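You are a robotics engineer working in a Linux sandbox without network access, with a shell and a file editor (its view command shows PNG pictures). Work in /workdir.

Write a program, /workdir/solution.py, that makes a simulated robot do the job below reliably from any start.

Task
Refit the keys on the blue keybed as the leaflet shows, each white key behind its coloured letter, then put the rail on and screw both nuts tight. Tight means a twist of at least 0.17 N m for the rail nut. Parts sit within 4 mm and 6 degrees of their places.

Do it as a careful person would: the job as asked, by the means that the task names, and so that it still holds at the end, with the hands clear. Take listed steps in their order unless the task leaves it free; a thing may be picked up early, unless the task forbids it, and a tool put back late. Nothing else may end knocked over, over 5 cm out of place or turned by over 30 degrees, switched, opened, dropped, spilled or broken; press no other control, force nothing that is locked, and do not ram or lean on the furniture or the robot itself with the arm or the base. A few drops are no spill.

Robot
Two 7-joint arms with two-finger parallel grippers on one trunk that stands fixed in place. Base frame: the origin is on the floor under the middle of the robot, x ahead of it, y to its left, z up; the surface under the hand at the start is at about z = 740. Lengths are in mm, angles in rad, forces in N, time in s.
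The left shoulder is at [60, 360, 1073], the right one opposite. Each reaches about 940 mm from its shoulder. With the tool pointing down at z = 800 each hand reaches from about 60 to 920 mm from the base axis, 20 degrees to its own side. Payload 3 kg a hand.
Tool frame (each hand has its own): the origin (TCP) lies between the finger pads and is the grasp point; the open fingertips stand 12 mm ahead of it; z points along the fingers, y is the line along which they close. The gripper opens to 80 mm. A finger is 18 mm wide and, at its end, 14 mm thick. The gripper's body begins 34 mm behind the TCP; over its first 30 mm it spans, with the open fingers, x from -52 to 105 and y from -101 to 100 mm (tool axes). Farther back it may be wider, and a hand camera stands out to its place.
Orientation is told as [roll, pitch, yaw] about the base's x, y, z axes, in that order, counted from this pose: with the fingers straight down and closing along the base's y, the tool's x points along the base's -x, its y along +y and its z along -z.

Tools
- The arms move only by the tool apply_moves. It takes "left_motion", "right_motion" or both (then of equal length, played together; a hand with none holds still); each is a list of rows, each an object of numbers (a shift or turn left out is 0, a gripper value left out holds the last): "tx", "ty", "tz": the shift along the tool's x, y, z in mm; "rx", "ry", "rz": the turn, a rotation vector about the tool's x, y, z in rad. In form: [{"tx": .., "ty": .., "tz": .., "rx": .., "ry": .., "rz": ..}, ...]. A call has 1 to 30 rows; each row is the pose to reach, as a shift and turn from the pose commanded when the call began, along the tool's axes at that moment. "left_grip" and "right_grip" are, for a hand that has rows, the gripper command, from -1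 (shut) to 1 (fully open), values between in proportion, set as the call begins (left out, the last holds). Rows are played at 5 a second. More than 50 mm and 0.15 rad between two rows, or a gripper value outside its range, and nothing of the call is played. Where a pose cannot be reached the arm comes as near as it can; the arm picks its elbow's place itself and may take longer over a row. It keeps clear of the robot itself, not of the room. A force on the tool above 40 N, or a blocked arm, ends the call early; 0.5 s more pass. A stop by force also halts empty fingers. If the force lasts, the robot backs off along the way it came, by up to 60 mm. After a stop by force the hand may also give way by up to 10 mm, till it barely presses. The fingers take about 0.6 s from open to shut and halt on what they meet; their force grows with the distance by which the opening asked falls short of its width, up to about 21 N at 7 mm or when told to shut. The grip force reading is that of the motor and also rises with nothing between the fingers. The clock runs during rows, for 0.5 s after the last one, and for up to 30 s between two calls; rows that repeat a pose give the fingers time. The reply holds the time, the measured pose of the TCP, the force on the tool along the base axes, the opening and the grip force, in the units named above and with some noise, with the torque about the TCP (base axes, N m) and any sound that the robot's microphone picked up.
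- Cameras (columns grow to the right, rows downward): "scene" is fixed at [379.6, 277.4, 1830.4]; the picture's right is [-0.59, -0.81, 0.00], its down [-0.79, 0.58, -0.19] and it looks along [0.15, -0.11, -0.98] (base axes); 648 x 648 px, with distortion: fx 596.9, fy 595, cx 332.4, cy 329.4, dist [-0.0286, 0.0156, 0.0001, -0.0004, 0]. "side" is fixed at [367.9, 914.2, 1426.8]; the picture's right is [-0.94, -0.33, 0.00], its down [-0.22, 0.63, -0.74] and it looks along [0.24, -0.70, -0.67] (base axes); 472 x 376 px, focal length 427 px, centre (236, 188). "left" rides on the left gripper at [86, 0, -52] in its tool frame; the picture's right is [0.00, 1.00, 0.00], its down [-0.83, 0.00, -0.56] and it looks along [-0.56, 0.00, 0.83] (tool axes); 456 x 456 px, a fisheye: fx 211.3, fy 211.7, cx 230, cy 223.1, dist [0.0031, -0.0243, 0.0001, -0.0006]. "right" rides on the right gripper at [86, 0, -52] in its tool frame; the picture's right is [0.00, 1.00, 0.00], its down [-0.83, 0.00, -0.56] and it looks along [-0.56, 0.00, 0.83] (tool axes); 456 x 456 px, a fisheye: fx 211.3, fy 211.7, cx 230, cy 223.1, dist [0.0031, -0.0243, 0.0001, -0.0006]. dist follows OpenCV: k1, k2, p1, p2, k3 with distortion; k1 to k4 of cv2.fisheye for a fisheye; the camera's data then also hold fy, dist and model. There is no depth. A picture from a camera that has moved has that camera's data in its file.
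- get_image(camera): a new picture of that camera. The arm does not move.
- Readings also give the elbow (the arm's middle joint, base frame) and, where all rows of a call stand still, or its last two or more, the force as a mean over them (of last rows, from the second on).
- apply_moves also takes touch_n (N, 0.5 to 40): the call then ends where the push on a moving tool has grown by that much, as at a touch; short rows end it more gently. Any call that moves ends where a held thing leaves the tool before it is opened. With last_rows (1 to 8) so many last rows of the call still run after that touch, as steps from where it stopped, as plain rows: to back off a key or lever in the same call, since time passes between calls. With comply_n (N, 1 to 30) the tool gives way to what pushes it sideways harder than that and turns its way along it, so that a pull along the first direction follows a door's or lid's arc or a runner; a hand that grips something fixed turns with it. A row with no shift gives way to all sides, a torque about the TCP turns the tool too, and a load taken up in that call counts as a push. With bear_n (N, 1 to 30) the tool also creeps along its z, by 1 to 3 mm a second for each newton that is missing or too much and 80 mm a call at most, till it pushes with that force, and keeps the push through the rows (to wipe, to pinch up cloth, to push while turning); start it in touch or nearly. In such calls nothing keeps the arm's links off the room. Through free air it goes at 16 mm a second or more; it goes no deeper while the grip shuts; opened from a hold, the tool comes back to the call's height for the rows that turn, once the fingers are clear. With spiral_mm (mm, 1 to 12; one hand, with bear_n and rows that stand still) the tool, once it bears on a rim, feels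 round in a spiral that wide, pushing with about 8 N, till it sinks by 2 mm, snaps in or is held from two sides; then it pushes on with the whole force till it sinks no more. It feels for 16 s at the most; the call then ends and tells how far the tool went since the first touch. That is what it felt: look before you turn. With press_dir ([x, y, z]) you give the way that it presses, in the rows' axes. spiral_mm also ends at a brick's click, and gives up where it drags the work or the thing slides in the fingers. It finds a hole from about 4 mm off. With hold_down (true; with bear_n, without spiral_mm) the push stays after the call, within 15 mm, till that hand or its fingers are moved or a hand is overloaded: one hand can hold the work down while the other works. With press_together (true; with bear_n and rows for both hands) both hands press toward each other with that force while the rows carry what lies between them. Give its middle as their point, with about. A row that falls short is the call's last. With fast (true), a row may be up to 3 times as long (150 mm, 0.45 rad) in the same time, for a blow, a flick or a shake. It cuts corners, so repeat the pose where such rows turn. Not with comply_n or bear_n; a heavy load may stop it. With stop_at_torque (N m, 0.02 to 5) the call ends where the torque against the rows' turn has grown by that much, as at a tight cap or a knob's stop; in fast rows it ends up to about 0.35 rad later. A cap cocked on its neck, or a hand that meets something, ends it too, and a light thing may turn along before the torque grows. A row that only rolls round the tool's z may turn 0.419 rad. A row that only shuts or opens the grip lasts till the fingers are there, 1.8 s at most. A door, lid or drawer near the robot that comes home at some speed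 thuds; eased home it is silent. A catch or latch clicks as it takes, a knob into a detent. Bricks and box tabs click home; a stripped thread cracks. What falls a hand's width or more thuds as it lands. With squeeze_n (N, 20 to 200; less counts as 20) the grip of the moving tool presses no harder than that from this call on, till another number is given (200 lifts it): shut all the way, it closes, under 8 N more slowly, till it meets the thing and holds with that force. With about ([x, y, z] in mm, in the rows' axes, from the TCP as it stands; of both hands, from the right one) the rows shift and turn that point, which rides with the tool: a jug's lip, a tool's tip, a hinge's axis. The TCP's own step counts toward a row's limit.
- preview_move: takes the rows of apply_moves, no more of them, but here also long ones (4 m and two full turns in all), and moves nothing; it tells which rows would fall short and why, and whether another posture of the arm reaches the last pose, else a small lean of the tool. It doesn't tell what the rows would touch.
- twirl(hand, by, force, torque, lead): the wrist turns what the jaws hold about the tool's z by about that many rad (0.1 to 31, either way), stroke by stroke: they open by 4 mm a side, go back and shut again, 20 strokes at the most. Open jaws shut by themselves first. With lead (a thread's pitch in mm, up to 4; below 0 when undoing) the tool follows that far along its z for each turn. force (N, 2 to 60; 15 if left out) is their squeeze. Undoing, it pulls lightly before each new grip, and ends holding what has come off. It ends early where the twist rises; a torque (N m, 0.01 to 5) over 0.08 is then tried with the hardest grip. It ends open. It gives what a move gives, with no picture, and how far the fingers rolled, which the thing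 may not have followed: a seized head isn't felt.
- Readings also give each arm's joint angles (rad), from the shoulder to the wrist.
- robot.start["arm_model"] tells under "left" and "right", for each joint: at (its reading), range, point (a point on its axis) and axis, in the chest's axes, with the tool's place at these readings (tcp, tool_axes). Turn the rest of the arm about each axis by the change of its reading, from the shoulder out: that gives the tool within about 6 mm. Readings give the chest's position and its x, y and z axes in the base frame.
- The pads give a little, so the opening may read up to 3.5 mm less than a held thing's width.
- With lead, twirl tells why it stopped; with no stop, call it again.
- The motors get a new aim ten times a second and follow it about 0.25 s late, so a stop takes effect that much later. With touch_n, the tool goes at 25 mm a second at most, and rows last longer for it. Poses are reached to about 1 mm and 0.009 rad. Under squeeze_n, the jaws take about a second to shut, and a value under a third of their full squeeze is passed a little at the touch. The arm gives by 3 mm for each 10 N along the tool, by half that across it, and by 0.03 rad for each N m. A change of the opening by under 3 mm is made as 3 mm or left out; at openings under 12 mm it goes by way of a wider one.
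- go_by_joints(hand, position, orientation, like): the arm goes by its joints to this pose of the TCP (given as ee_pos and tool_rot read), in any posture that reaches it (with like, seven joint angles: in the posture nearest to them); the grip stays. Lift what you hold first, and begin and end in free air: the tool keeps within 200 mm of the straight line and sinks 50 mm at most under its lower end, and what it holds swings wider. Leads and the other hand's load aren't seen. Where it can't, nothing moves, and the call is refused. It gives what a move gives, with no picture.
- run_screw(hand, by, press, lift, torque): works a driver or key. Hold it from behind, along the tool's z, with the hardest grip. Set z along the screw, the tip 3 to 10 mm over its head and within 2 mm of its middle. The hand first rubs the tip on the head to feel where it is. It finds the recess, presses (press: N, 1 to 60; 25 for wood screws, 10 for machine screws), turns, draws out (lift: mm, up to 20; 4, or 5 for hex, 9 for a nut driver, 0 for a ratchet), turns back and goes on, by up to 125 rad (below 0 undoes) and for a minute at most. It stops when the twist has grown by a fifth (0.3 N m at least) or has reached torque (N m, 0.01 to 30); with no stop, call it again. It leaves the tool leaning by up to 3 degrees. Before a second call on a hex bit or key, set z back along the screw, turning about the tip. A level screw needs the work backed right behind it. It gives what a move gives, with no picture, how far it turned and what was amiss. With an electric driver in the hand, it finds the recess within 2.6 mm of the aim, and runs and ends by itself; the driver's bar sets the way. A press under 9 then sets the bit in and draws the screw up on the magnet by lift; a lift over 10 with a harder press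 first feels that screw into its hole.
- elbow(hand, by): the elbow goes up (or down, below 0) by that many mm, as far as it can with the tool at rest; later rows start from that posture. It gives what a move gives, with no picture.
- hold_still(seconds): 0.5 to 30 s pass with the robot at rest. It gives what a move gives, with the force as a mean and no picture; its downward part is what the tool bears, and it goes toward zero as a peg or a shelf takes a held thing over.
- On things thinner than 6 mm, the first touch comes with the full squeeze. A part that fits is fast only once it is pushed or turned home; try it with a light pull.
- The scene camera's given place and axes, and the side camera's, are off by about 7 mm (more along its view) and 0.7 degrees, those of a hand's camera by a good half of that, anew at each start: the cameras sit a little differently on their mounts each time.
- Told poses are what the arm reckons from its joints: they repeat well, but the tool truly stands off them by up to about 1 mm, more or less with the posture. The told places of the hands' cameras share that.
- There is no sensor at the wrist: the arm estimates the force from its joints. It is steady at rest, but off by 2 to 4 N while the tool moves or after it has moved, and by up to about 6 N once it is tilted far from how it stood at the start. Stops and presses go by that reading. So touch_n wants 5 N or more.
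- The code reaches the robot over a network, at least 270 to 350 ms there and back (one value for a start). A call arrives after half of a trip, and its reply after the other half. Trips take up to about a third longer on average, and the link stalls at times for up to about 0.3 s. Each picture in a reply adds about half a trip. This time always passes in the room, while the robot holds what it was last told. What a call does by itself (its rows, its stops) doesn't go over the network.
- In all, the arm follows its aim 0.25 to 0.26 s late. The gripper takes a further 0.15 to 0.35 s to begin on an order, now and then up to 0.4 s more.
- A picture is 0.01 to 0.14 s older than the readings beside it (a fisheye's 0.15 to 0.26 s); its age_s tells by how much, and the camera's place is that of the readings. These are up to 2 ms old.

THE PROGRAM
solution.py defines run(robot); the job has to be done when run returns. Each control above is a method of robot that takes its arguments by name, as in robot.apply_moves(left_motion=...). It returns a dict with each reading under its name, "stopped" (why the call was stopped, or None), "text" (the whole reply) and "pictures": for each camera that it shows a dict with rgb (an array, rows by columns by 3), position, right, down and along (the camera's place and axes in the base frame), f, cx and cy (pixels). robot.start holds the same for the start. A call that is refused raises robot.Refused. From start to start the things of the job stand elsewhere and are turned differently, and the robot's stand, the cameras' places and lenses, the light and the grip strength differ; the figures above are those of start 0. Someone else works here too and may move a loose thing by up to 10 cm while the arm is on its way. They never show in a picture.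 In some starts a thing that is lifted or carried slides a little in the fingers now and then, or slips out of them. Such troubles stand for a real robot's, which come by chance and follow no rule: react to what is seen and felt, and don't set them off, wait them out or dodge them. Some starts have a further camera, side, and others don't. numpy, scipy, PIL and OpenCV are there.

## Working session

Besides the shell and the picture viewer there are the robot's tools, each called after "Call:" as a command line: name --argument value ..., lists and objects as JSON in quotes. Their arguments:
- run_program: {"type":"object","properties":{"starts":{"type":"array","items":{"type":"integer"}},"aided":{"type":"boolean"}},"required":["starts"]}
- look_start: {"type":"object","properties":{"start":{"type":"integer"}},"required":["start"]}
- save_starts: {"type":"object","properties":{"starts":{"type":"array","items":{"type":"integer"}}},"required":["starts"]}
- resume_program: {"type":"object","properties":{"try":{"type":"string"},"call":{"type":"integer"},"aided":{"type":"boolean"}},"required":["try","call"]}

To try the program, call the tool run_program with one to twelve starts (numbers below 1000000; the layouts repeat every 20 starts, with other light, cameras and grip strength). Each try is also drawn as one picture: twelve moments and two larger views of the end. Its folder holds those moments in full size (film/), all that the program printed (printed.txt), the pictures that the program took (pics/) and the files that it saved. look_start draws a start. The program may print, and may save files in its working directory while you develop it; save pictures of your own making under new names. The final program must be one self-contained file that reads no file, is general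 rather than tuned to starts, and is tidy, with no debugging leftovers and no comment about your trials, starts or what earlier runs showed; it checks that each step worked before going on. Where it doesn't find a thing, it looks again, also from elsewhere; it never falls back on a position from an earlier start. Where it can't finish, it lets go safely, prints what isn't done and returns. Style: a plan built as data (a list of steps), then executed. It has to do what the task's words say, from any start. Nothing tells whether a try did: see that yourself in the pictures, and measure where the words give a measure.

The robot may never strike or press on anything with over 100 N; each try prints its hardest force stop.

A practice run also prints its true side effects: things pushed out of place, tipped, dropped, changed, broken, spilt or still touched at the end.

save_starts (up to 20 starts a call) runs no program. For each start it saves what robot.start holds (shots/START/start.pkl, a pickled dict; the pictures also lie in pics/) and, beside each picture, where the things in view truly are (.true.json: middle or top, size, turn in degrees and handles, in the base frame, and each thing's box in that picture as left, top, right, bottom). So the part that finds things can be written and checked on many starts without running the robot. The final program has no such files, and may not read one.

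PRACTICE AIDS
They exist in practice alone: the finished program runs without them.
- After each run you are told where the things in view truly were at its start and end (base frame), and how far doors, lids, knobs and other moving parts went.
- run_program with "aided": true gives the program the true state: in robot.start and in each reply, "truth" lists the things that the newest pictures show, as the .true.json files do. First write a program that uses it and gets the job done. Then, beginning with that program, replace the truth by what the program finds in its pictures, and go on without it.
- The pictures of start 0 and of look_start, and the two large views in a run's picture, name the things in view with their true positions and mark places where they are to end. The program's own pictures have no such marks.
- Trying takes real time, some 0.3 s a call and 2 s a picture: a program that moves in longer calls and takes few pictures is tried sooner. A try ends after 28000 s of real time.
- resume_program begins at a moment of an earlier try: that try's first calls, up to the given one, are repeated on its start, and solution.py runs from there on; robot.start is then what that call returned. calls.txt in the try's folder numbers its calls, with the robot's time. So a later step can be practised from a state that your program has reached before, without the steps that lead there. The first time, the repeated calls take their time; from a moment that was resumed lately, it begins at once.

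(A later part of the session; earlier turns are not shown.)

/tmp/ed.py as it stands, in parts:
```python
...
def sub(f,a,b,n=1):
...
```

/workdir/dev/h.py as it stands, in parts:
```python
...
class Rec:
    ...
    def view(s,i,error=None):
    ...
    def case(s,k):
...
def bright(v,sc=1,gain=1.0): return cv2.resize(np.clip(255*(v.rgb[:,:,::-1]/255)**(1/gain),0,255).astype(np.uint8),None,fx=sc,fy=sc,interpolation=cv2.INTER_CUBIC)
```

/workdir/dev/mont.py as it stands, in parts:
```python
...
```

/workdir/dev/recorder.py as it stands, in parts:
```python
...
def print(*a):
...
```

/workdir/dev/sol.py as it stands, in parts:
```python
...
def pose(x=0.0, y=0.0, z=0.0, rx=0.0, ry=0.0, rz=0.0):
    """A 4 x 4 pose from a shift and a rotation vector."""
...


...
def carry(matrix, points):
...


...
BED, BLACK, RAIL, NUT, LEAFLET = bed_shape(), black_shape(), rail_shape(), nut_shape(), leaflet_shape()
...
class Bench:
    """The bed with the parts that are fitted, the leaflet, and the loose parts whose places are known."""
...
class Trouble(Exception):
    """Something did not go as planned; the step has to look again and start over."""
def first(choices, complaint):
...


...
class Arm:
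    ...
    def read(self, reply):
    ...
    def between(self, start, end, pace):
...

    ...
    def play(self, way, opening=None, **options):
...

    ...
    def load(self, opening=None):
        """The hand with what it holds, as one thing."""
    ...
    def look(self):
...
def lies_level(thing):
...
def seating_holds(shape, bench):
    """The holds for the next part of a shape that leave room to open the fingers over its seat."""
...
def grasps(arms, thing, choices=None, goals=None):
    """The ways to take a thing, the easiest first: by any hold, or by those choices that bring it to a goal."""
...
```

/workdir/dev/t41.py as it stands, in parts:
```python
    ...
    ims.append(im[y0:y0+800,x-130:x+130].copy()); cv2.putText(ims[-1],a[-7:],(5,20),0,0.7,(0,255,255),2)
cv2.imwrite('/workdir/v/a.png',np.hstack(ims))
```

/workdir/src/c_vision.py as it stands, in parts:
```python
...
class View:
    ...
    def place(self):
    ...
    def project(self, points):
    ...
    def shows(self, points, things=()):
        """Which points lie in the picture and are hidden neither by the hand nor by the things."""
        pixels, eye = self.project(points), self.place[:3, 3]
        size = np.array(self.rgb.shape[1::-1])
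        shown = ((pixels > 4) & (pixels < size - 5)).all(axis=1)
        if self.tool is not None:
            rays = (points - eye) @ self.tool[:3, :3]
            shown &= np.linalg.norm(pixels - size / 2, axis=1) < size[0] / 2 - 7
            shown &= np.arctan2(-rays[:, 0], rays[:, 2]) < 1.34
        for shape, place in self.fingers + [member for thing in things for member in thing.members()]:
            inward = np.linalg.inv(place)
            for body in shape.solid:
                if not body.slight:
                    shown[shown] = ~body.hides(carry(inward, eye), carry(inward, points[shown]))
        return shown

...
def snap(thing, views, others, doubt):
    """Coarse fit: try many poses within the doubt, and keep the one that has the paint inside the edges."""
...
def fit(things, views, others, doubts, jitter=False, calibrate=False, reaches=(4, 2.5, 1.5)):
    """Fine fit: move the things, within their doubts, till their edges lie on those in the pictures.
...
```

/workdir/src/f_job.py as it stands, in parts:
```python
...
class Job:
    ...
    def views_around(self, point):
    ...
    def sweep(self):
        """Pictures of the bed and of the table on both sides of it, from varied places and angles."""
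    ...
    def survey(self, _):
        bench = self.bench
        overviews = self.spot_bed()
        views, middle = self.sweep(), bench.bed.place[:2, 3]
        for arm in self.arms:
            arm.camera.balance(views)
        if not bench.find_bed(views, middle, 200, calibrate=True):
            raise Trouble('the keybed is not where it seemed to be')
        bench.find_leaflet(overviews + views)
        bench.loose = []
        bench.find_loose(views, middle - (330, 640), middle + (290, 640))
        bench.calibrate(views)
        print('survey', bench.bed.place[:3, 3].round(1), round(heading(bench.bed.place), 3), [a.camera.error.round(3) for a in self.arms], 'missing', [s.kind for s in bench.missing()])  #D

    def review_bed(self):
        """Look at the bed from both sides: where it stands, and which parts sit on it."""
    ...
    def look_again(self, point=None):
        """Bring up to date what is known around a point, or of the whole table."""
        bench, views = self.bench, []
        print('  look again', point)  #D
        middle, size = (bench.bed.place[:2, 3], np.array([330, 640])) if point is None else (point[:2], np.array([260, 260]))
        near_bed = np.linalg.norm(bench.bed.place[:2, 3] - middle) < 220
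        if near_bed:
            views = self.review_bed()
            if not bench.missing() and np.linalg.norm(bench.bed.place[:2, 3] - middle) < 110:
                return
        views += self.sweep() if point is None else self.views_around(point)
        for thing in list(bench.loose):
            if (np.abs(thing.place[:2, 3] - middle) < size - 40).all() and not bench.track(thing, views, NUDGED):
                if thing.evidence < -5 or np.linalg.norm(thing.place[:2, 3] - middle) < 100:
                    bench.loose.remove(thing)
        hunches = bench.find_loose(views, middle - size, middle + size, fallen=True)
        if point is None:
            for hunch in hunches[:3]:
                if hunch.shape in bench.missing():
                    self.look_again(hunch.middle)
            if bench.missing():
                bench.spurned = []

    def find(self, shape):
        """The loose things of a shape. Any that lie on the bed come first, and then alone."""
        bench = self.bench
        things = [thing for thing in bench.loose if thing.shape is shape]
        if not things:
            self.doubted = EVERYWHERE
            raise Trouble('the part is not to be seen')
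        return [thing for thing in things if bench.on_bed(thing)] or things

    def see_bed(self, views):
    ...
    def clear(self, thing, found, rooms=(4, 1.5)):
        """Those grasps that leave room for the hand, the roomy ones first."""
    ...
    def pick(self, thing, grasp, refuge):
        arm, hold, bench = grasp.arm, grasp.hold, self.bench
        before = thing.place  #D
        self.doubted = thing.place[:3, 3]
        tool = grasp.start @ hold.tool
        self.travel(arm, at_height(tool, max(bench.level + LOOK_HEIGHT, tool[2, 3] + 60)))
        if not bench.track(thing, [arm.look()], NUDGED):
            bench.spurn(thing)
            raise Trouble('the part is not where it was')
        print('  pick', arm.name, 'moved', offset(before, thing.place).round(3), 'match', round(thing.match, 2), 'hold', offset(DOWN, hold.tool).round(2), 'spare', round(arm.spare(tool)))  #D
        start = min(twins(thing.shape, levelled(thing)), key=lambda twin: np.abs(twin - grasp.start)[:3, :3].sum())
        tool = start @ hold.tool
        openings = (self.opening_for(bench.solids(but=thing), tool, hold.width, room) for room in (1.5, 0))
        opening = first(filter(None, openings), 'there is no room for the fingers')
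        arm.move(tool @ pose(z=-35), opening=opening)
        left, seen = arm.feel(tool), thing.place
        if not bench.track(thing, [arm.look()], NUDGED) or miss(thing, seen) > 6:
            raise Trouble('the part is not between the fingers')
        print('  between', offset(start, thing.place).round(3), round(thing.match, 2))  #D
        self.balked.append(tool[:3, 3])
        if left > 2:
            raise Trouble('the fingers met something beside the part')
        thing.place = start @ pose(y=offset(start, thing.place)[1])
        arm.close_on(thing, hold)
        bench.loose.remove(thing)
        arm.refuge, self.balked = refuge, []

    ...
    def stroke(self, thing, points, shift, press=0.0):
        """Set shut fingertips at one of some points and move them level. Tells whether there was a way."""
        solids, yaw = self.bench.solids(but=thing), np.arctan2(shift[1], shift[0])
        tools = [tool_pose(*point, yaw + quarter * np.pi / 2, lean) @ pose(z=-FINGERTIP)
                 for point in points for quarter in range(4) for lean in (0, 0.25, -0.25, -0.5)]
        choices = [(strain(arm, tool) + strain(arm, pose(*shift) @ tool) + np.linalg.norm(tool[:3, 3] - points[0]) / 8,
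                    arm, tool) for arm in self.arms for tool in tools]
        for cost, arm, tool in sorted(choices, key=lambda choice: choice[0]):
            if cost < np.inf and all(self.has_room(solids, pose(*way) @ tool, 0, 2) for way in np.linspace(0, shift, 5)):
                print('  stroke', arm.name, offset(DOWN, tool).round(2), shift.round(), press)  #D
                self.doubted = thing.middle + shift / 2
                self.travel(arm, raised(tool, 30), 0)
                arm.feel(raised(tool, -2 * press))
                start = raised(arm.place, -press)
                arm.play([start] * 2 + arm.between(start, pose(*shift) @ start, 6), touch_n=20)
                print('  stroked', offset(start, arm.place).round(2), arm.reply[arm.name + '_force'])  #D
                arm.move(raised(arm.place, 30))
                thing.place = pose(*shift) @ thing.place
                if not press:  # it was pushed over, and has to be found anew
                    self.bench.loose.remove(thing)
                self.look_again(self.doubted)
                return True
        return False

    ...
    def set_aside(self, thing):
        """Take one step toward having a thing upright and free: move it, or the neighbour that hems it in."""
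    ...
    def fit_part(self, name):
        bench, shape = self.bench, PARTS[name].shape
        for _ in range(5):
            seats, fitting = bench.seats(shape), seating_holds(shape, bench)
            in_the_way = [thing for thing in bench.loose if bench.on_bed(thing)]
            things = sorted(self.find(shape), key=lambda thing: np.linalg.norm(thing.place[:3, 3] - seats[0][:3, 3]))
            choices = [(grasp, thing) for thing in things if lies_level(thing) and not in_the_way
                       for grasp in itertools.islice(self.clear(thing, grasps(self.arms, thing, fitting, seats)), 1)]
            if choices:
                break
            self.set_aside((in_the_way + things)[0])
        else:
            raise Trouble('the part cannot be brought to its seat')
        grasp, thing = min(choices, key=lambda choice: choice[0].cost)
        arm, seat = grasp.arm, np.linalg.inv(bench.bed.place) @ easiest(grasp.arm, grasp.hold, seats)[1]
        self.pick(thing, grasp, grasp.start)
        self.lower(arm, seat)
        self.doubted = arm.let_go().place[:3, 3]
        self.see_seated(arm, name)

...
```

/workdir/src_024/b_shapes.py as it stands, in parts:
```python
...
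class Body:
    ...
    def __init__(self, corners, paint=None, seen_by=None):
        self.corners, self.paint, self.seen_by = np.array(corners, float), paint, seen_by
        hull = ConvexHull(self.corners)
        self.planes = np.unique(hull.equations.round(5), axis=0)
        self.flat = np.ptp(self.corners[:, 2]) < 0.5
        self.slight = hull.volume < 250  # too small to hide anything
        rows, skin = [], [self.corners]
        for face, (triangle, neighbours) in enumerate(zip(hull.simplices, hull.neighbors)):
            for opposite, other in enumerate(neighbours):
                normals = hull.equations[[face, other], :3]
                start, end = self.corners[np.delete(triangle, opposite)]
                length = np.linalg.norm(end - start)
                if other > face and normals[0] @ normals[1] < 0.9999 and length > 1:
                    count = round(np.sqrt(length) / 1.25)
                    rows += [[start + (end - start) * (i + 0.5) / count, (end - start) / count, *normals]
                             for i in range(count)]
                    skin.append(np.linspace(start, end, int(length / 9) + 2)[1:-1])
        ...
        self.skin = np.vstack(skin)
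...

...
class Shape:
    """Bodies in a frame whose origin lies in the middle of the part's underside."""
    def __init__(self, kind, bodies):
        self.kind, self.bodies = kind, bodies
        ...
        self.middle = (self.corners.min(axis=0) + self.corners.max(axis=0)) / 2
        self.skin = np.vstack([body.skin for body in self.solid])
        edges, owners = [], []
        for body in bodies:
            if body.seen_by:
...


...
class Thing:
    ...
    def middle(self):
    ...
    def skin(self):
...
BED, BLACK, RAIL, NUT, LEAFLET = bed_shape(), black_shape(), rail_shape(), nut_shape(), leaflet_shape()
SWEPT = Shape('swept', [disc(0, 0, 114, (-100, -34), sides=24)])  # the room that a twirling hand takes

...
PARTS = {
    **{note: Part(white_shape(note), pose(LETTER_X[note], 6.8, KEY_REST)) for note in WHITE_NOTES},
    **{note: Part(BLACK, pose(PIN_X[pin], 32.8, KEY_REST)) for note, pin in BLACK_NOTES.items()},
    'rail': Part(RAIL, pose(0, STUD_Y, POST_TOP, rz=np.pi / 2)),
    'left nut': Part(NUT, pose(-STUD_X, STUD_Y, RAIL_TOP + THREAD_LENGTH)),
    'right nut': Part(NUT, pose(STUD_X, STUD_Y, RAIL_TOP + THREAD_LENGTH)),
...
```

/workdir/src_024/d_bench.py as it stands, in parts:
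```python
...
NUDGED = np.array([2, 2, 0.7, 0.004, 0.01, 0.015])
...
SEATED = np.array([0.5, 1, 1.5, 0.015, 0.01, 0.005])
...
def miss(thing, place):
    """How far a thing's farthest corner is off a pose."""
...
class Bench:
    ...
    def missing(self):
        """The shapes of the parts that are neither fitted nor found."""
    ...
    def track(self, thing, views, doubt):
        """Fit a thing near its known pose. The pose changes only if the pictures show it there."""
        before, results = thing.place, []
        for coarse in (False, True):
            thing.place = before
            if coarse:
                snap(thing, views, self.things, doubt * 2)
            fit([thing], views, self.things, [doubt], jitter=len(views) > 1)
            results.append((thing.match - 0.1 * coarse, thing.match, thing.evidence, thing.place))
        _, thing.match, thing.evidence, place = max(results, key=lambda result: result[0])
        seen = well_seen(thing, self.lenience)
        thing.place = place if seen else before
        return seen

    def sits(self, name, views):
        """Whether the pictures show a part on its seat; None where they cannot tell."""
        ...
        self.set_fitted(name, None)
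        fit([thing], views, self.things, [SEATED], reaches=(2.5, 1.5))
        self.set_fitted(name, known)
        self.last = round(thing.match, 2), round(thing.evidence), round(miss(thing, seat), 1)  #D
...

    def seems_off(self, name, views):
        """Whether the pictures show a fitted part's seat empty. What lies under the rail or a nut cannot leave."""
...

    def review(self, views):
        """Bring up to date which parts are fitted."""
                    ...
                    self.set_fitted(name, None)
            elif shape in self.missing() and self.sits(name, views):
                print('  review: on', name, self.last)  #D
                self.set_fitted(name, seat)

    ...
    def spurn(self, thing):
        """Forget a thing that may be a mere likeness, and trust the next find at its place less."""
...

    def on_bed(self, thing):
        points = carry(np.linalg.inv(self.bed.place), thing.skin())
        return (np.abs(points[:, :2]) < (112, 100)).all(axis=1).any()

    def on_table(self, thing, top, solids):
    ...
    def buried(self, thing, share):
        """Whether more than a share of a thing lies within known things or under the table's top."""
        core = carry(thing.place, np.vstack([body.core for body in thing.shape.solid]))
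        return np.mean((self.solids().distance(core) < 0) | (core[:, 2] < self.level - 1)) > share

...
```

```bash
cd /workdir; grep -v "found False" runs/024_start235/log.txt | sed -E 's/stopped in row ([0-9]+) \((left|right) hand\): the force on the tool changed by as much.*(\[[^]]*\])$/touch \3/; s/np.float64//g' | cut -c1-170 | awk '/^fit the white key G 0/,/^fit the black key C sharp 0/' | head -120
```

```text
fit the white key G 0 227
  elbow [-0.115, -0.433, -0.412, 2.62, -0.208, 0.935, -0.367] 
  pick left moved [-0.227  0.436  0.134  0.    -0.001  0.001] match 0.98 hold [  1.68  10.   -23.5    0.     0.    -1.57] spare 233
  between [ 0.038  0.013  0.147  0.     0.013 -0.001] 0.98
  grip 11.7 26.5
  STOP left [601.2 511.8 818.4] stopped in row 4 (left hand): the held thing left the tool; the commanded pose is now the measured one [-0.1, 0.1, 1.0]
fit the white key G: the part slipped out of the fingers
fit the white key G 1 245
  look again [591.05  509.896 795.121]
  found True white [592. 521. 748.] roll -0.0 pitch -0.0 71 0.99 1.0
  pick left moved [-0.197  0.133  0.611  0.001  0.     0.   ] match 0.98 hold [  1.68  10.   -23.5    0.     0.    -1.57] spare 231
  between [-0.239  0.491  0.392  0.002 -0.001 -0.001] 0.98
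  grip 11.7 26.5
  STOP left [635.7 187.3 819.6] stopped in row 20 (left hand): the held thing left the tool; the commanded pose is now the measured one [0.2, -1.8, 1.8]
fit the white key G: the part slipped out of the fingers
fit the white key G 2 271
  look again [626.459 185.943 795.796]
  review: off C ((0.12), -39, (2.7))
  found True white [625. 187. 782.] roll 0.0 pitch 0.13 92 0.95 1.0
fit the white key C 1 285
fit the white key C: the part is not to be seen
fit the white key C 2 285
  look again None
  elbow [-0.227, -0.421, -0.302, 2.623, -0.155, 0.929, -0.41] 
  found True white [696. 181. 771.] roll 0.03 pitch 0.13 56 0.74 1.0
  aside to [504.447 137.056 739.765] -0.0 quarters (0, (0.013678526122785518)) left [  1.68   5.53 -24.41   0.12   0.12  -1.57]
  pick left moved [ 0.255 -0.007 -0.333  0.001  0.    -0.001] match 0.92 hold [  1.68   5.53 -24.41   0.12   0.12  -1.57] spare 185
  between [-0.416  0.201  0.119  0.002  0.013  0.   ] 0.88
  grip 11.7 26.3
  STOP left [502.9 142.2 764.4] touch [0.2, -0.3, 2.6]
  STOP left [503.  141.9 764.4] touch [0.0, -1.1, 0.9]
  aside to [829.272 405.072 739.765] -0.0 quarters (0, (0.03016776237903692)) left [  4.7   27.67 -24.41   0.23   0.01  -1.55]
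  pick left moved [-0.634  2.058  1.202 -0.003 -0.001  0.01 ] match 0.77 hold [  4.7   27.67 -24.41   0.23   0.01  -1.55] spare 120
  between [-0.966 -0.164  1.674 -0.003  0.027  0.014] 0.65
  grip 0.0 19.0
  width 0.0 13.100000000000001
fit the white key C: the fingers did not close on the part
fit the white key C 3 440
  look again [695.696 181.397 770.659]
  stroke left [-696.18  181.68 -804.11    0.      0.      1.59] [-32.   1.   0.] 2.5
  stroked [  0.16 -30.12  -2.54  -0.01  -0.    -0.  ] [5.9, 1.1, 5.3]
  look again [680.186 182.001 782.078]
  stroke left [-664.19  182.32 -804.11    0.      0.      1.59] [16. -0.  0.] 2.5
  STOP left [668.7 182.5 799.3] stopped in row 5 (left hand): the force on the tool passed its limit at 40 N (the readings are from after the stop); the commanded pose is
  stroked [ 0.   4.4 -2.5  0.  -0.   0. ] [-0.4, -0.4, 1.4]
  look again [672.188 182.161 782.078]
  stroke left [-680.19  182.   -804.11    0.      0.      1.59] [-16.   0.   0.] 2.5
  stroked [  0.84 -14.11  -1.97  -0.01  -0.    -0.  ] [4.0, -0.4, 5.6]
  look again [672.188 182.161 782.078]
  stroke left [-664.19  182.32 -804.11    0.      0.      1.59] [16. -0.  0.] 2.5
  STOP left [675.1 181.8 799.1] touch [0.3, -1.3, 4.8]
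  stroked [-0.06 10.71 -1.75  0.   -0.    0.  ] [0.3, -1.3, 4.8]
  look again [672.188 182.161 782.078]
  stroke left [-680.19  182.   -804.11    0.      0.      1.59] [-16.   0.   0.] 2.5
  stroked [  0.1  -14.4   -2.03  -0.     0.    -0.  ] [3.2, -0.5, 4.0]
  look again [672.188 182.161 782.078]
fit the white key C: the part cannot be brought to its seat
fit the white key C 4 562
  look again [672.188 182.161 782.078]
  stroke left [-664.19  182.32 -804.11    0.      0.      1.59] [16. -0.  0.] 2.5
  STOP left [677.1 181.6 799.3] touch [1.5, 0.4, 3.6]
  stroked [-0.71 12.51 -2.1  -0.   -0.   -0.  ] [1.5, 0.4, 3.6]
  look again [672.188 182.161 782.078]
  stroke left [-680.19  182.   -804.11    0.      0.      1.59] [-16.   0.   0.] 2.5
  stroked [  0.89 -13.92  -2.62  -0.    -0.    -0.  ] [3.7, 0.0, 5.3]
  look again [672.188 182.161 782.078]
  stroke left [-664.19  182.32 -804.11    0.      0.      1.59] [16. -0.  0.] 2.5
  STOP left [668.9 182.3 799.1] touch [-1.3, -0.2, 6.7]
  stroked [-0.09  5.   -2.21 -0.   -0.   -0.  ] [-1.3, -0.2, 6.7]
  look again [672.188 182.161 782.078]
  aside to [822.224 405.08  739.832] -0.0 quarters (0, (3.414657956684984e-19)) left [  4.7   60.87 -24.41   0.12   0.12  -1.57]
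fit the white key C: the part is not where it was
fit the white key C 5 640
  look again [681.435 181.976 772.106]
  review: on C ((0.96), 49, (0.5))
fit the white key G 3 644
  elbow [0.023, -0.461, -0.55, 2.621, -0.288, 0.942, -0.307] 
  pick right moved [-0.71  -0.336  0.378  0.002 -0.    -0.001] match 0.93 hold [  1.68 -14.   -23.5    0.     0.    -1.57] spare 142
  between [-0.304  0.137  0.379  0.001  0.    -0.   ] 0.98
  grip 12.0 26.5
  held [ 0.223  0.687  0.415 -0.002  0.002 -0.   ] 0.82 bed [ 0.198 -0.142  0.32  -0.001 -0.     0.   ] 0.83
  down: rise 11.6 left [-0.3 -0.2 -0.4] z 802.6 F [-1.3, -0.3, 1.3]
  elbow [-0.091, -0.438, -0.438, 2.627, -0.223, 0.923, -0.363] 
  seated True ((0.98), 29, (1.4)) bed 0.76
fit the white key A 0 687
  pick left moved [-0.362 -0.026 -0.252  0.     0.001 -0.001] match 0.98 hold [ -1.68  10.   -23.5    0.     0.    -1.57] spare 77
  between [ 0.014  0.047  0.11   0.001 -0.017  0.   ] 0.98
  grip 11.7 26.3
  held [-0.383  0.393  0.204  0.004 -0.004  0.003] 0.81 bed [-0.267 -0.035  0.243  0.     0.     0.   ] 0.84
  down: rise 11.4 left [-0.4 -0.4 -0.4] z 802.4 F [-0.2, -0.4, 1.6]
  seated True ((0.98), 29, (0.7)) bed 0.8
fit the white key B 0 712
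  elbow [-0.136, -0.44, -0.389, 2.623, -0.204, 0.944, -0.368] 
  pick right moved [ 0.1    0.037 -0.159 -0.     0.001 -0.   ] match 0.98 hold [ -5.04  10.   -23.5    0.     0.    -1.57] spare 185
  between [-0.036  0.202  0.14   0.002 -0.034 -0.   ] 0.98
  grip 11.7 25.7
  held [-0.177 -0.033  0.221  0.004 -0.002 -0.   ] 0.83 bed [ 0.27   0.027  0.637 -0.001 -0.    -0.001] 0.77
  down: rise 11.9 left [-0.3  0.2 -0.1] z 802.4 F [-0.8, -0.7, 0.7]
  elbow [-0.227, -0.415, -0.298, 2.616, -0.152, 0.932, -0.414] 
  seated True ((0.98), 29, (0.8)) bed 0.79
fit the white key high C 0 750
  pick left moved [-0.258 -0.101  0.132 -0.    -0.001 -0.001] match 0.98 hold [  0.    10.   -23.5    0.     0.    -1.57] spare 207
  between [-0.223  0.389 -0.102  0.002  0.009  0.   ] 0.98
  grip 21.8 25.8
  held [-0.125  0.533 -2.658  0.034 -0.002  0.004] 0.84 bed [-0.066  0.317  0.434 -0.001  0.     0.001] 0.81
  held [ 0.12  -0.048  0.142 -0.    -0.     0.   ] 0.84 bed [-0.042 -0.116 -0.038 -0.     0.     0.001] 0.81
  down: rise 9.5 left [ 0.7 -0.3 -0.3] z 802.7 F [-0.3, -1.3, 1.7]
  seated True ((0.94), 26, (1.6)) bed 0.81
fit the black key C sharp 0 781
```

```bash
cd /workdir; grep -v "found False" runs/024_start235/log.txt | sed -E 's/stopped in row ([0-9]+) \((left|right) hand\): the force on the tool changed by as much.*(\[[^]]*\])$/touch \3/; s/np.float64//g' | cut -c1-170 | awk '/^put the right nut on 0/,0' | head -120
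```

```text
put the right nut on 0 1044
  pick right moved [ 0.144  1.323  0.283  0.    -0.     0.001] match 0.91 hold [  0.     0.   -16.25  -0.09  -0.09  -1.57] spare 96
  between [-0.364 -0.463  1.123  0.006 -0.009  1.036] 0.83
  grip 22.8 25.2
  STOP right [ 778.  -279.8  848. ] stopped in row 7 (right hand): the held thing left the tool; the commanded pose is now the measured one [0.3, -0.4, 0.1]
put the right nut on: the part slipped out of the fingers
put the right nut on 1 1062
  look again [ 777.756 -280.104  831.619]
  found True nut [ 810. -335.  745.] roll 0.06 pitch -0.01 13 0.76 1.0
  pick right moved [ 0.005  0.353 -0.076 -0.    -0.001 -0.   ] match 0.65 hold [  0.     0.   -16.25  -0.09  -0.09  -1.57] spare 67
  STOP right [ 810.8 -335.4  762.4] touch [-1.0, -0.3, 2.0]
put the right nut on: the part is not between the fingers
put the right nut on 2 1082
  look again [ 810.345 -335.136  744.512]
  pick right moved [-0.014  0.585  0.052 -0.    -0.001 -0.   ] match 0.71 hold [  0.     0.   -16.25  -0.09  -0.09  -1.57] spare 67
put the right nut on: the part is not between the fingers
put the right nut on 3 1100
  look again [ 810.386 -335.229  744.404]
  pick right moved [-0.002  0.364 -0.09  -0.    -0.    -0.   ] match 0.72 hold [  0.     0.   -16.25  -0.09  -0.09  -1.57] spare 67
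  STOP right [ 810.4 -334.3  762.2] touch [-0.4, -0.1, 1.9]
  STOP right [ 811.6 -334.8  762.3] touch [-0.3, 0.0, 1.8]
put the right nut on: the part is not between the fingers
put the right nut on 4 1120
  look again [ 810.295 -334.934  744.438]
  pick right moved [-0.128  0.001  0.232  0.    -0.001 -0.   ] match 0.74 hold [  0.     0.   -16.25  -0.09  -0.09  -1.57] spare 66
  between [-0.378 -0.35   0.341 -0.025  0.047  0.571] 0.53
  grip 23.5 25.5
  held [-1.042  1.126 -0.138  0.033 -0.002 -0.   ] 0.6 bed [ 0.497 -0.486  0.117  0.     0.    -0.   ] 0.64
  down: rise -1.5 left [-0.1 -0.2 -0. ] z 833.3 F [-0.3, -0.3, 0.8]
  seated False ((0.16), -8, (1.3)) bed 0.74
put the right nut on: the part is not seen to sit on its seat
put the right nut on 5 1159
  look again [762.571 -13.072 815.703]
  elbow [-0.147, -0.429, -0.382, 2.625, -0.192, 0.929, -0.379] 
put the right nut on: the part is not to be seen
put the right nut on 6 1181
  look again None
  elbow [-0.358, -0.417, -0.176, 2.639, -0.087, 0.915, -0.463] 
  elbow [-0.333, -0.417, -0.195, 2.625, -0.101, 0.929, -0.449] 
put the right nut on: the part is not to be seen
put the right nut on 7 1253
  look again None
put the right nut on: the part is not to be seen
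put the right nut on 8 1338
  look again None
  elbow [-0.12, -0.426, -0.407, 2.618, -0.206, 0.93, -0.377] 
  found True nut [763. -13. 825.] roll -3.14 pitch 0.0 47 0.82 1.0
  aside to [673.294 -92.817 748.784] 1.57 quarters (np.int64(2), 0.0) left [  0.     0.   -15.5   -0.    -0.    -3.14]
  elbow [0.017, -0.463, -0.541, 2.62, -0.29, 0.946, -0.307] 
  pick right moved [ 0.413 -0.202 -0.838 -0.    -0.001 -0.001] match 0.88 hold [ 0.    0.    1.31 -2.19  2.22  0.32] spare 59
  between [-0.037 -0.096  0.016 -0.003  0.005 -1.666] 0.69
  grip 22.1 26.1
  meet [ 0.608 -0.441  0.007  0.003  0.002 -0.002] 0.84
  grip 22.1 26.1
  elbow [-0.864, -0.415, 0.33, 2.621, 0.162, 0.929, -0.661] 
  STOP left [673.4 -93.1 764.8] touch [0.2, -0.2, 1.5]
  STOP left [673.6 -93.2 764.8] touch [-0.2, 0.4, -0.1]
  elbow [2.101, 0.461, -2.641, 2.632, 0.271, 0.939, -0.744] 
  untangled left [-0.225, -0.716, 0.035, 2.726, 0.028, 1.129, -0.215]
  pick right moved [-0.089  0.119 -0.025 -0.     0.     0.   ] match 0.92 hold [  0.     0.   -16.25  -0.09  -0.09  -1.57] spare 146
  between [-0.079 -0.33   0.658  0.002 -0.001  2.09 ] 0.76
  grip 23.4 25.7
  held [0.299 0.328 0.858 0.012 0.002 0.   ] 0.85 bed [ 0.471 -0.623  0.339  0.001  0.     0.   ] 0.62
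  STOP right [762.2 -13.4 833.7] touch [-0.1, -0.6, 1.7]
  STOP right [762.2 -13.4 833.7] touch [0.0, -0.4, 1.8]
  down: rise -1.5 left [ 0.5  0.  -2. ] z 833.7 F [0.0, -0.4, 1.8]
  seated True ((0.89), 10, (0.3)) bed 0.75
screw the left nut tight 0 1570
  nut True 0.87 [-0.19 -0.04 -0.17 -0.    0.    0.  ]
  twirl left 0.23 False 1651 19.373 [-1.  -1.3 -2.5] [0.01, 0.0, 0.07] []
  nut True 0.88 [-0.24 -0.18 -3.11  0.    0.    0.  ]
  STOP left [770.7 202.6 827. ] the twist at the wrist rose to the torque asked for [0.0, 0.4, 0.4]
  twirl left 0.23 True 1742 18.78 [-0.6 -0.5 -1.9] [-0.16, -0.13, 0.12] []
  nut True 0.84 [-0.07 -0.14 -5.87  0.    0.    0.  ]
  twirl left 0.3 False 1769 2.007 [-1.6 -1.9  0.3] [-0.07, -0.19, 0.02] []
screw the right nut tight 0 1769
  nut True 0.91 [ 0.22 -0.07 -0.18 -0.   -0.   -0.  ]
  twirl right 0.23 False 1848 17.279 [-1.1 -0.9 -1.3] [0.26, -0.07, 0.04] []
  nut True 0.77 [ 0.13 -0.24 -2.89  0.   -0.   -0.  ]
  twirl right 0.23 False 1924 17.279 [-0.8 -0.2 -2.4] [0.16, -0.22, 0.16] []
  nut True 0.8 [ 0.1  -0.18 -5.27  0.   -0.   -0.  ]
  STOP right [762.3 -13.  827. ] the twist at the wrist rose to the torque asked for [-0.3, -1.2, 0.7]
  twirl right 0.23 True 1974 3.683 [-0.8 -0.2 -0.2] [0.28, -0.12, 0.19] []
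  nut True 0.77 [ 0.03 -0.15 -5.72  0.   -0.   -0.  ]
  STOP right [762.6 -13.1 826.5] the twist at the wrist rose to the torque asked for [-1.1, -0.5, 0.0]
  twirl right 0.3 True 2009 1.693 [-0.8 -0.2 -0. ] [0.06, -0.02, 0.24] []
check all parts 0 2013
Done.
```

```bash
cd /workdir; awk '/^put the right nut on 0/,0' runs/024_start235/log.txt | grep -E "found|look again|^put" | cut -c1-150 | head -40; cd dev; cat t36.py; python3 - <<'E'
from h import *
r=Rec('024_start235')
for k,f in enumerate(r.log['finds']): print(k,f['step'],f['views'][0],len(f['views']))
print([(k,c['by'],c['views'],round(c['after'][3],2)) for k,c in enumerate(r.tracks) if 'right nut on' in c['step'] and c['thing'][0]=='nut'])
E
```

```text
put the right nut on 0 1044
put the right nut on: the part slipped out of the fingers
put the right nut on 1 1062
  look again [ 777.756 -280.104  831.619]
  found True nut [ 810. -335.  745.] roll 0.06 pitch -0.01 13 0.76 1.0
  found False nut [ 805. -332.  762.] roll 2.41 pitch 0.11 13 0.8 1.0
  found False nut [ 810. -335.  744.] roll 0.05 pitch 0.06 13 0.75 1.0
  found False nut [ 811. -336.  764.] roll -3.09 pitch 0.04 13 0.78 1.0
  found False nut [ 811. -335.  745.] roll -0.0 pitch 0.0 12 0.74 1.0
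  found False nut [ 818. -338.  748.] roll 0.83 pitch -0.1 12 0.73 1.0
  found False nut [ 814. -336.  745.] roll 0.24 pitch -0.13 10 0.7 1.0
put the right nut on: the part is not between the fingers
put the right nut on 2 1082
  look again [ 810.345 -335.136  744.512]
put the right nut on: the part is not between the fingers
put the right nut on 3 1100
  look again [ 810.386 -335.229  744.404]
put the right nut on: the part is not between the fingers
put the right nut on 4 1120
  look again [ 810.295 -334.934  744.438]
put the right nut on: the part is not seen to sit on its seat
put the right nut on 5 1159
  look again [762.571 -13.072 815.703]
  found False nut [763. -13. 826.] roll -3.09 pitch 0.01 31 0.86 1.0
  found False nut [765. -13. 807.] roll -0.25 pitch -0.04 19 0.76 1.0
  found False nut [765. -12. 807.] roll 0.23 pitch 0.13 14 0.69 1.0
  found False nut [611. 136. 782.] roll 1.92 pitch 0.07 4 0.69 1.0
put the right nut on: the part is not to be seen
put the right nut on 6 1181
  look again None
  found False nut [764. -13. 825.] roll -3.08 pitch -0.01 37 0.81 1.0
  found False nut [765. -13. 806.] roll -0.23 pitch 0.03 26 0.76 1.0
  found False nut [767. -17. 805.] roll 0.37 pitch -0.32 14 0.65 1.0
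  found False nut [764. -10. 808.] roll 0.42 pitch 0.12 11 0.61 1.0
  found False nut [630. 134. 780.] roll 1.9 pitch 0.04 4 0.63 1.0
  found False nut [616. 127. 781.] roll 1.93 pitch 0.15 3 0.6 1.0
  found False nut [620. 121. 774.] roll 1.3 pitch -0.04 1 0.56 1.0
put the right nut on: the part is not to be seen
put the right nut on 7 1253
  look again None
from fd import *
run,k,p=sys.argv[1].split(':'); p=np.array(eval(p))
b,V,new=redo(Rec(run),int(k),0)
L=[(t,h,q) for t,h,q in b.tried if np.linalg.norm(t.middle[:2]-p)<30]
for t,h,q in sorted(L,key=lambda l:-l[0].evidence)[:5]:
    b.loose=[u for u in b.loose if u not in new]
    skin=t.skin(); core=(skin+np.median(skin,axis=0)*[0,0,1])/[1,1,2]
    print(h,q,t.middle.round(),roll_of(t)[0],round(roll_of(t)[1],2),round(t.match,2),round(t.evidence),'inside',[round(np.mean(Solids([u]).distance(core)<.5),2) for u in b.things if Solids([u]).gap(t)<5],'afloat',round(b.afloat(t,b.solids()),1))
top=b.top
for q in (0,1,3):
    P=top.search(lying(BLACK,b.level+6,q),40); print(q,[(i,round(float(s),2),b.buried(Thing(BLACK,a),.5),b.on_table(Thing(BLACK,a),top,b.solids())) for i,(a,s) in enumerate(zip(P,top.last)) if np.linalg.norm(Thing(BLACK,a).middle[:2]-p)<30],np.round(top.last[:8],2))
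cv2.imwrite('/workdir/v/b%s.png'%run[-1],cv2.resize(np.uint8(255*top.paint_map('black',b.level+18))[::-1],None,fx=2,fy=2))
0 find the keybed and the parts 1 12
1 fit the white key G 33 3
2 fit the white key G 38 5
3 fit the white key C 43 14
4 put the right nut on 147 3
5 put the right nut on 152 3
6 put the right nut on 157 3
7 put the right nut on 162 3
8 put the right nut on 169 5
9 put the right nut on 174 14
10 put the right nut on 188 14
11 put the right nut on 202 14
[(125, 'pick', [145], np.float64(0.91)), (126, 'pick', [146], np.float64(0.83)), (127, 'pick', [150], np.float64(0.65)), (128, 'pick', [151], np.float64(0.51)), (129, 'look_again', [152, 153, 154], np.float64(0.76)), (130, 'pick', [155], np.float64(0.71)), (131, 'pick', [156], np.float64(0.46)), (132, 'look_again', [157, 158, 159], np.float64(0.72)), (133, 'pick', [160], np.float64(0.72)), (134, 'pick', [161], np.float64(0.47)), (135, 'look_again', [162, 163, 164], np.float64(0.73)), (136, 'pick', [165], np.float64(0.74)), (137, 'pick', [166], np.float64(0.53)), (138, 'see_held', [167], np.float64(0.6)), (145, 'pick', [217], np.float64(0.88)), (146, 'pick', [218], np.float64(0.69)), (147, 'hand_over', [219], np.float64(0.84)), (148, 'pick', [220], np.float64(0.92)), (149, 'pick', [221], np.float64(0.76)), (150, 'see_held', [222], np.float64(0.85))]
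```

```bash
cd /workdir/dev; cat > t44.py <<'E'
# crops of views round a point: t44.py run x,y,z views...
from h import *
r=Rec(sys.argv[1]); p=np.array([eval(sys.argv[2])],float); ims=[]
for i in map(int,sys.argv[3:]):
    v=r.view(i); v.rgb=v.rgb/v.camera.gain*r.log['views'][i]['gain']; c=v.project(p)[0]; s=int(24*211/np.linalg.norm(p[0]-v.place[:3,3]))
    im=cv2.getRectSubPix(bright(v,1,1.3),(2*s,2*s),tuple(map(float,c))); im=cv2.resize(im,(220,220),interpolation=cv2.INTER_CUBIC); cv2.putText(im,str(i),(5,20),0,0.6,(0,255,255),2); ims.append(im)
n=min(6,len(ims))
while len(ims)%n: ims.append(ims[0]*0)
cv2.imwrite('/workdir/v/a.png',np.vstack([np.hstack(ims[i:i+n]) for i in range(0,len(ims),n)]))
E
python3 t44.py 024_start235 810,-335,756 147 148 149 150 151 166
```

```text
(no output)
```

View /workdir/v/a.png

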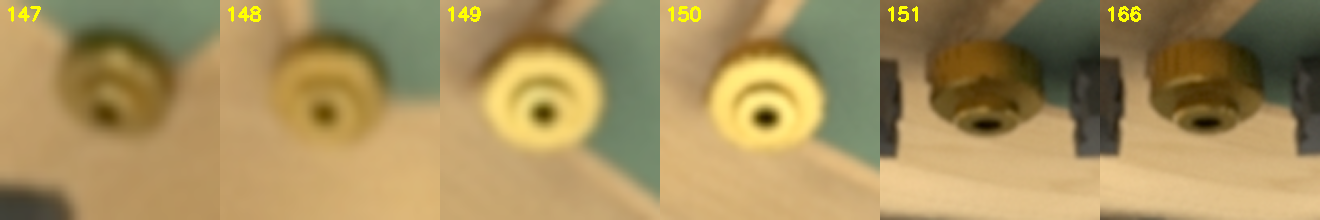

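```bash
cd /workdir; python3 - <<'E'
exec(open('/tmp/ed.py').read())
B,C,D,F='src/b_shapes.py','src/c_vision.py','src/d_bench.py','src/f_job.py'
sub(B,"        self.slight = hull.volume < 250  # too small to hide anything\n","        self.volume = hull.volume\n")
sub(C,"                if not body.slight:\n","                if body.volume > 250:  # a pin is too thin to hide anything\n")
sub(B,"""        self.skin = np.vstack([body.skin for body in self.solid])
""","""        self.skin = np.vstack([body.skin for body in self.solid])
        self.core = np.vstack([body.core for body in self.solid if body.volume > 1000])  # a stud fills a nut's boss
""")
sub(D,"carry(thing.place, np.vstack([body.core for body in thing.shape.solid]))","carry(thing.place, thing.shape.core)")
sub(D,"""        before, results = thing.place, []
        for coarse in (False, True):
            thing.place = before
            if coarse:
                snap(thing, views, self.things, doubt * 2)
            fit([thing], views, self.things, [doubt], jitter=len(views) > 1)
            results.append((thing.match - 0.1 * coarse, thing.match, thing.evidence, thing.place))
""","""        before, results = thing.place, []
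        guesses = [(before, False, 0), (before, True, 0.1)]
        if thing.shape is NUT and doubt is NUDGED:  # only a close look tells which way up a loose nut lies
            guesses.append((before @ NUT_OVER, True, 0.15))
        for thing.place, coarse, handicap in guesses:
            if coarse:
                snap(thing, views, self.things, doubt * 2)
            fit([thing], views, self.things, [doubt], jitter=len(views) > 1)
            results.append((thing.match - handicap, thing.match, thing.evidence, thing.place))
""")
sub(B,"SWEPT = Shape(","NUT_OVER = pose(z=19.5, ry=np.pi)  # turns a nut over about the middle of its disc\nSWEPT = Shape(")
sub(D,"""        fit([thing], views, self.things, [SEATED], reaches=(2.5, 1.5))
""","""        others = [other for other in self.things if other not in self.doubles(name)]
        fit([thing], views, others, [SEATED], reaches=(2.5, 1.5))
""")
sub(D,"""    def seems_off(self""","""    def doubles(self, name):
        \"\"\"The loose thing, if any, that may just be a part on its seat, seen amiss.\"\"\"
        shape, seat = PARTS[name]
        return [thing for thing in self.loose if thing.shape is shape and miss(thing, self.bed.place @ seat) < 20][:1]

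    def seems_off(self""")
sub(D,"""            elif shape in self.missing() and self.sits(name, views):
                print('  review: on', name, self.last)  #D
""","""            elif (shape in self.missing() or self.doubles(name)) and self.sits(name, views):
                print('  review: on', name, self.last)  #D
                self.loose = [thing for thing in self.loose if thing not in self.doubles(name)]
""")
sub(F,"""        near_bed = np.linalg.norm(bench.bed.place[:2, 3] - middle) < 220
        if near_bed:
            views = self.review_bed()
            if not bench.missing() and np.linalg.norm(bench.bed.place[:2, 3] - middle) < 110:
                return
        views += self.sweep() if point is None else self.views_around(point)
""","""        from_bed = np.linalg.norm(bench.bed.place[:2, 3] - middle)
        bed_views = self.review_bed() if from_bed < 220 else []
        if from_bed < 110 and not bench.missing() and not bench.in_the_way():
            return
        views = bed_views + (self.sweep() if point is None else self.views_around(point))
""")
sub(F,"        bench, views = self.bench, []\n        print('  look again'","        bench = self.bench\n        print('  look again'")
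sub(F,"""        if point is None:
            for hunch""","""        if bed_views:  # a part may only have seemed to be off, as a fallen one covers it
            bench.review(bed_views)
        if point is None:
            for hunch""")
sub(F,"""        \"\"\"The loose things of a shape. Any that lie on the bed come first, and then alone.\"\"\"
        bench = self.bench
        things = [thing for thing in bench.loose if thing.shape is shape]
""","""        \"\"\"The loose things of a shape, the nearest to the bed first.\"\"\"
        things = [thing for thing in self.bench.loose if thing.shape is shape]
""")
sub(F,"        return [thing for thing in things if bench.on_bed(thing)] or things\n","        return sorted(things, key=lambda thing: np.linalg.norm(thing.middle - self.bench.bed.middle))\n")
sub(D,"""    def on_bed(self, thing):
        points = carry(np.linalg.inv(self.bed.place), thing.skin())
        return (np.abs(points[:, :2]) < (112, 100)).all(axis=1).any()
""","""    def in_the_way(self):
        \"\"\"The loose things that lie on the bed, the uppermost first.\"\"\"
        inward = np.linalg.inv(self.bed.place)
        things = sorted(self.loose, key=lambda thing: -thing.middle[2])
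        return [thing for thing in things if (np.abs(carry(inward, thing.skin())[:, :2]) < (112, 100)).all(axis=1).any()]
""")
sub(F,"""        bench, shape = self.bench, PARTS[name].shape
        for _ in range(5):
            seats, fitting = bench.seats(shape), seating_holds(shape, bench)
            in_the_way = [thing for thing in bench.loose if bench.on_bed(thing)]
            things = sorted(self.find(shape), key=lambda thing: np.linalg.norm(thing.place[:3, 3] - seats[0][:3, 3]))
            choices = [(grasp, thing) for thing in things if lies_level(thing) and not in_the_way
                       for grasp in itertools.islice(self.clear(thing, grasps(self.arms, thing, fitting, seats)), 1)]
            if choices:
                break
            self.set_aside((in_the_way + things)[0])
""","""        bench, shape, fitted = self.bench, PARTS[name].shape, set(self.bench.fitted)
        for _ in range(5):
            seats, fitting = bench.seats(shape), seating_holds(shape, bench)
            things = [] if bench.in_the_way() else self.find(shape)
            choices = [(grasp, thing) for thing in things if lies_level(thing)
                       for grasp in itertools.islice(self.clear(thing, grasps(self.arms, thing, fitting, seats)), 1)]
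            if choices:
                break
            self.set_aside((bench.in_the_way() + things)[0])
            if set(bench.fitted) != fitted:  # another step may be due now
                return
""")
sub(F,"""        if not bench.track(thing, [arm.look()], NUDGED):
            bench.spurn(thing)
            raise Trouble('the part is not where it was')
""","""        if not bench.track(thing, [arm.look()], NUDGED):
            bench.spurn(thing)
            raise Trouble('the part is not where it was')
        if thing.place[:3, 2] @ grasp.start[:3, 2] < 0.8:
            raise Trouble('the part lies otherwise than it seemed to')
""")
sub(F,"""                arm.play([start] * 2 + arm.between(start, pose(*shift) @ start, 6), touch_n=20)
""","""                way = [start] * 2 + arm.between(start, pose(*shift) @ start, 2.5)
                while way and arm.play(way[:30], touch_n=15):
                    way = way[30:]
""")
E
grep -n "on_bed\|slight\|\.core" src/*.py dev/*.py | grep -v "^dev/sol" | cut -c1-140; grep -n "def free_places" -A3 src/f_job.py
```

```text
src/b_shapes.py:42:        self.core = self.skin - np.clip(self.skin - self.corners.mean(axis=0), -4.5, 4.5)
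src/b_shapes.py:83:        self.core = np.vstack([body.core for body in self.solid if body.volume > 1000])  # a stud fills a nut's boss
src/d_bench.py:243:        core = carry(thing.place, thing.shape.core)
src/e_arm.py:228:    """A thing's pose without the slight tilt that closing fingers take out anyway."""
dev/x_resume.py:8:    job.bench.loose = [t for t in job.bench.loose if not job.bench.on_bed(t)]
230:    def free_places(self, thing):
231-        """Level poses for a thing on bare mat or table, from which an arm can take it to its seat."""
232-        bench, seats, choices = self.bench, self.bench.seats(thing.shape), seating_holds(thing.shape, self.bench)
233-        middle = (thing.place[:3, 3] + seats[0][:3, 3]) / 2 - (90, 0, 0)
```

```bash
cd /workdir; python3 - <<'E'
exec(open('/tmp/ed.py').read())
sub('src/d_bench.py',"""        for thing.place, coarse, handicap in guesses:
""","""        for guess, coarse, handicap in guesses:
            thing.place = guess
""")
E
cat > dev/t45.py <<'E'
# nuts: as believed against turned over
from h import *
import sol
sol.print=lambda *a:None
half=int(sys.argv[1]); out=[]
for run in sorted(glob.glob('/workdir/runs/0[12][0-9]_*/rec.pkl'))[half::2]:
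    r=Rec(run.split('/')[-2])
    if r.run[:3]<'019': continue
    for k,c in enumerate(r.tracks):
        if c['thing'][0]!='nut' or c['by'] not in('pick',): continue
        t,others,V,c=r.case(k)
        for v,i in zip(V,c['views']): v.rgb=v.rgb/v.camera.gain*r.log['views'][i]['gain']
        b=Bench(); b.bed=next((o for o in others if o.shape is BED),t); b.loose=[o for o in others+[t] if o.shape not in (BED,LEAFLET)]
        p0=t.place; m=[]
        for p in (p0,p0@NUT_OVER):
            t.place=p; b.track(t,V,NUDGED.copy()); m.append(t.match)
        out.append((r.run+':'+str(k),bool(r.log['views'][c['views'][0]]['opening']<60),round(p0[2,2],1),*np.round(m,2)))
pickle.dump(out,open(f'/tmp/b{half}.pkl','wb'))
E
python3 build.py lib; cd dev; python3 t45.py 0 & python3 t45.py 1; wait; python3 - <<'P'
import pickle,numpy as np
O=sum((pickle.load(open(f'/tmp/b{h}.pkl','rb')) for h in(0,1)),[])
for close in (False,True):
    L=sorted((o for o in O if o[1]==close),key=lambda o:o[3]-o[4]); print(close,len(L),'median',np.median([o[3:] for o in L],0))
    for o in L[:9]: print('  ',o[0],*map(float,o[2:]))
P
```

```text
1870 lines
False 116 median [0.91 0.85]
   024_start235:127 1.0 0.65 0.73
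   024_start235:133 1.0 0.72 0.79
   024_start235:130 1.0 0.71 0.76
   024_start235:136 1.0 0.74 0.78
   023_start206:107 1.0 0.91 0.93
   019_start50:121 1.0 0.87 0.88
   020_start75:99 1.0 0.89 0.9
   024_start222:79 1.0 0.86 0.86
   022_start132:37 1.0 0.93 0.93
True 111 median [0.87 0.69]
   024_start235:134 1.0 0.47 0.71
   024_start235:131 1.0 0.46 0.69
   024_start235:128 1.0 0.51 0.73
   024_start235:137 1.0 0.53 0.75
   024_start239:88 1.0 0.88 0.93
   024_start235:149 1.0 0.76 0.8
   023_start210:114 1.0 0.82 0.85
   024_start235:146 -1.0 0.69 0.71
   019_start48:88 1.0 0.85 0.85
```

```bash
cd /workdir; cat dev/x_resume.py; cat dev/x_drop.py; awk '$2>262 && $2<276 || $2>1055 && $2<1066 || $2>1150 && $2<1163' runs/024_start235/calls.txt
```

```text
def run(robot):
    np.set_printoptions(precision=3, suppress=True, linewidth=200)
    job = Job(robot); job.step = 'survey'
    for n in list(PARTS)[:9]: job.bench.set_fitted(n, PARTS[n].seat)
    job.survey(None)
    job.bench.loose = [t for t in job.bench.loose if not job.bench.on_bed(t)]
    job.review_bed()
    print('fitted', list(job.bench.fitted))
    plan = PLAN[2:STOP_AT]
    job.execute(plan)
    job.clear_hands()
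    left = [step.title for step in plan if not job.is_done(step)]
    print('Not done: ' + '; '.join(left) if left else 'Done: all')
STOP_AT = 16


# ---- development only: let go of parts in mid-carry, to try the recovery
_rng = None
_drops = {}
_move = Arm.move
def _mv(self, *targets, pace=45, opening=None):
    step = _LOG_JOB[0].step
    if self.held and _drops.get(step.part) and step.action is Job.fit_part and np.linalg.norm(targets[-1][:2, 3] - self.place[:2, 3]) > 60:
        _drops[step.part] -= 1
        way = sum([self.between(a, b, pace) for a, b in zip([self.place] + list(targets), targets)], [])
        k = int(_rng.integers(2, len(way)))
        for i in range(0, k, 20): self.play([way[j] for j in range(i, min(k, i + 20))])
        roll = _rng.normal() * 0.12
        thing, self.held = self.held, None
        self.play([self.place @ pose(z=-4, rx=np.clip(roll, -.14, .14))] + [way[min(k, len(way) - 1)] @ pose(z=-4, rx=np.clip(roll, -.14, .14) * 0.5)], self.hold.width + 9) if np.linalg.norm(offset(self.place, way[min(k, len(way) - 1)])[3:]) < 0.07 else self.play(way[k:k + 2], self.hold.width + 9)
        print('  DROP', step.part, k, len(way), thing.place[:3, 3].round())
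        self.held = thing
        self.grip(0)
    return _move(self, *targets, pace=pace, opening=opening)
Arm.move = _mv


def twist(job, name):
    arm = max(job.arms, key=lambda arm: (min(arm.spare(job.over_stud(arm, name)), 40), not arm.parked))
    tool = job.over_stud(arm, name)
    job.travel(arm, raised(tool, 28), 36); arm.settle(raised(tool, 20)); arm.feel(tool)
    def tz(s): return job.robot.hold_still(seconds=s)[arm.name + '_torque'][2]
    for _ in range(2):
        arm.grip(0); a = [tz(2), tz(2)]
        arm.play([arm.place @ pose(rz=0.05 * k) for k in range(1, 6)]); b = [arm.reply[arm.name + '_torque'][2], tz(0.5), tz(2), tz(2)]
        arm.grip(36); print('  twist', name, a, b, [tz(2), tz(2)])


def run(robot):
    global _rng
    np.set_printoptions(precision=3, suppress=True, linewidth=200)
    _rng = np.random.default_rng(int(sum(robot.start['left_ee_pos']) * 10 + robot.start['pictures']['scene']['rgb'].sum()))
    names = list(PARTS)
    for n in [*_rng.choice(names[:8], DROPS[0], replace=False), *_rng.choice(names[8:13], DROPS[1], replace=False), *_rng.choice(names[13:], DROPS[2], replace=False)]: _drops[str(n)] = 1
    job = Job(robot)
    plan = PLAN if TWIST else PLAN[:-3] + PLAN[-1:]
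    job.execute(plan)
    left = [step.title for step in plan if not job.is_done(step)]
    if not left and TWIST:
        for name in ('left nut', 'right nut'): twist(job, name)
    job.clear_hands()
    print('Not done: ' + '; '.join(left[:2]) if left else 'Done: all')
DROPS, TWIST = (1, 1, 1), True
127 263.6 s apply_moves
128 263.9 s get_image
129 265.6 s apply_moves
130 270.9 s apply_moves
131 272.1 s apply_moves
132 273.5 s apply_moves
133 274.0 s get_image
520 1056.9 s apply_moves
521 1057.2 s get_image
522 1058.9 s apply_moves
523 1061.5 s apply_moves
524 1062.7 s apply_moves
525 1065.7 s apply_moves
580 1150.7 s apply_moves
581 1151.9 s apply_moves
582 1153.5 s apply_moves
583 1154.9 s apply_moves
584 1156.2 s apply_moves
585 1159.0 s apply_moves
586 1159.4 s get_image
```

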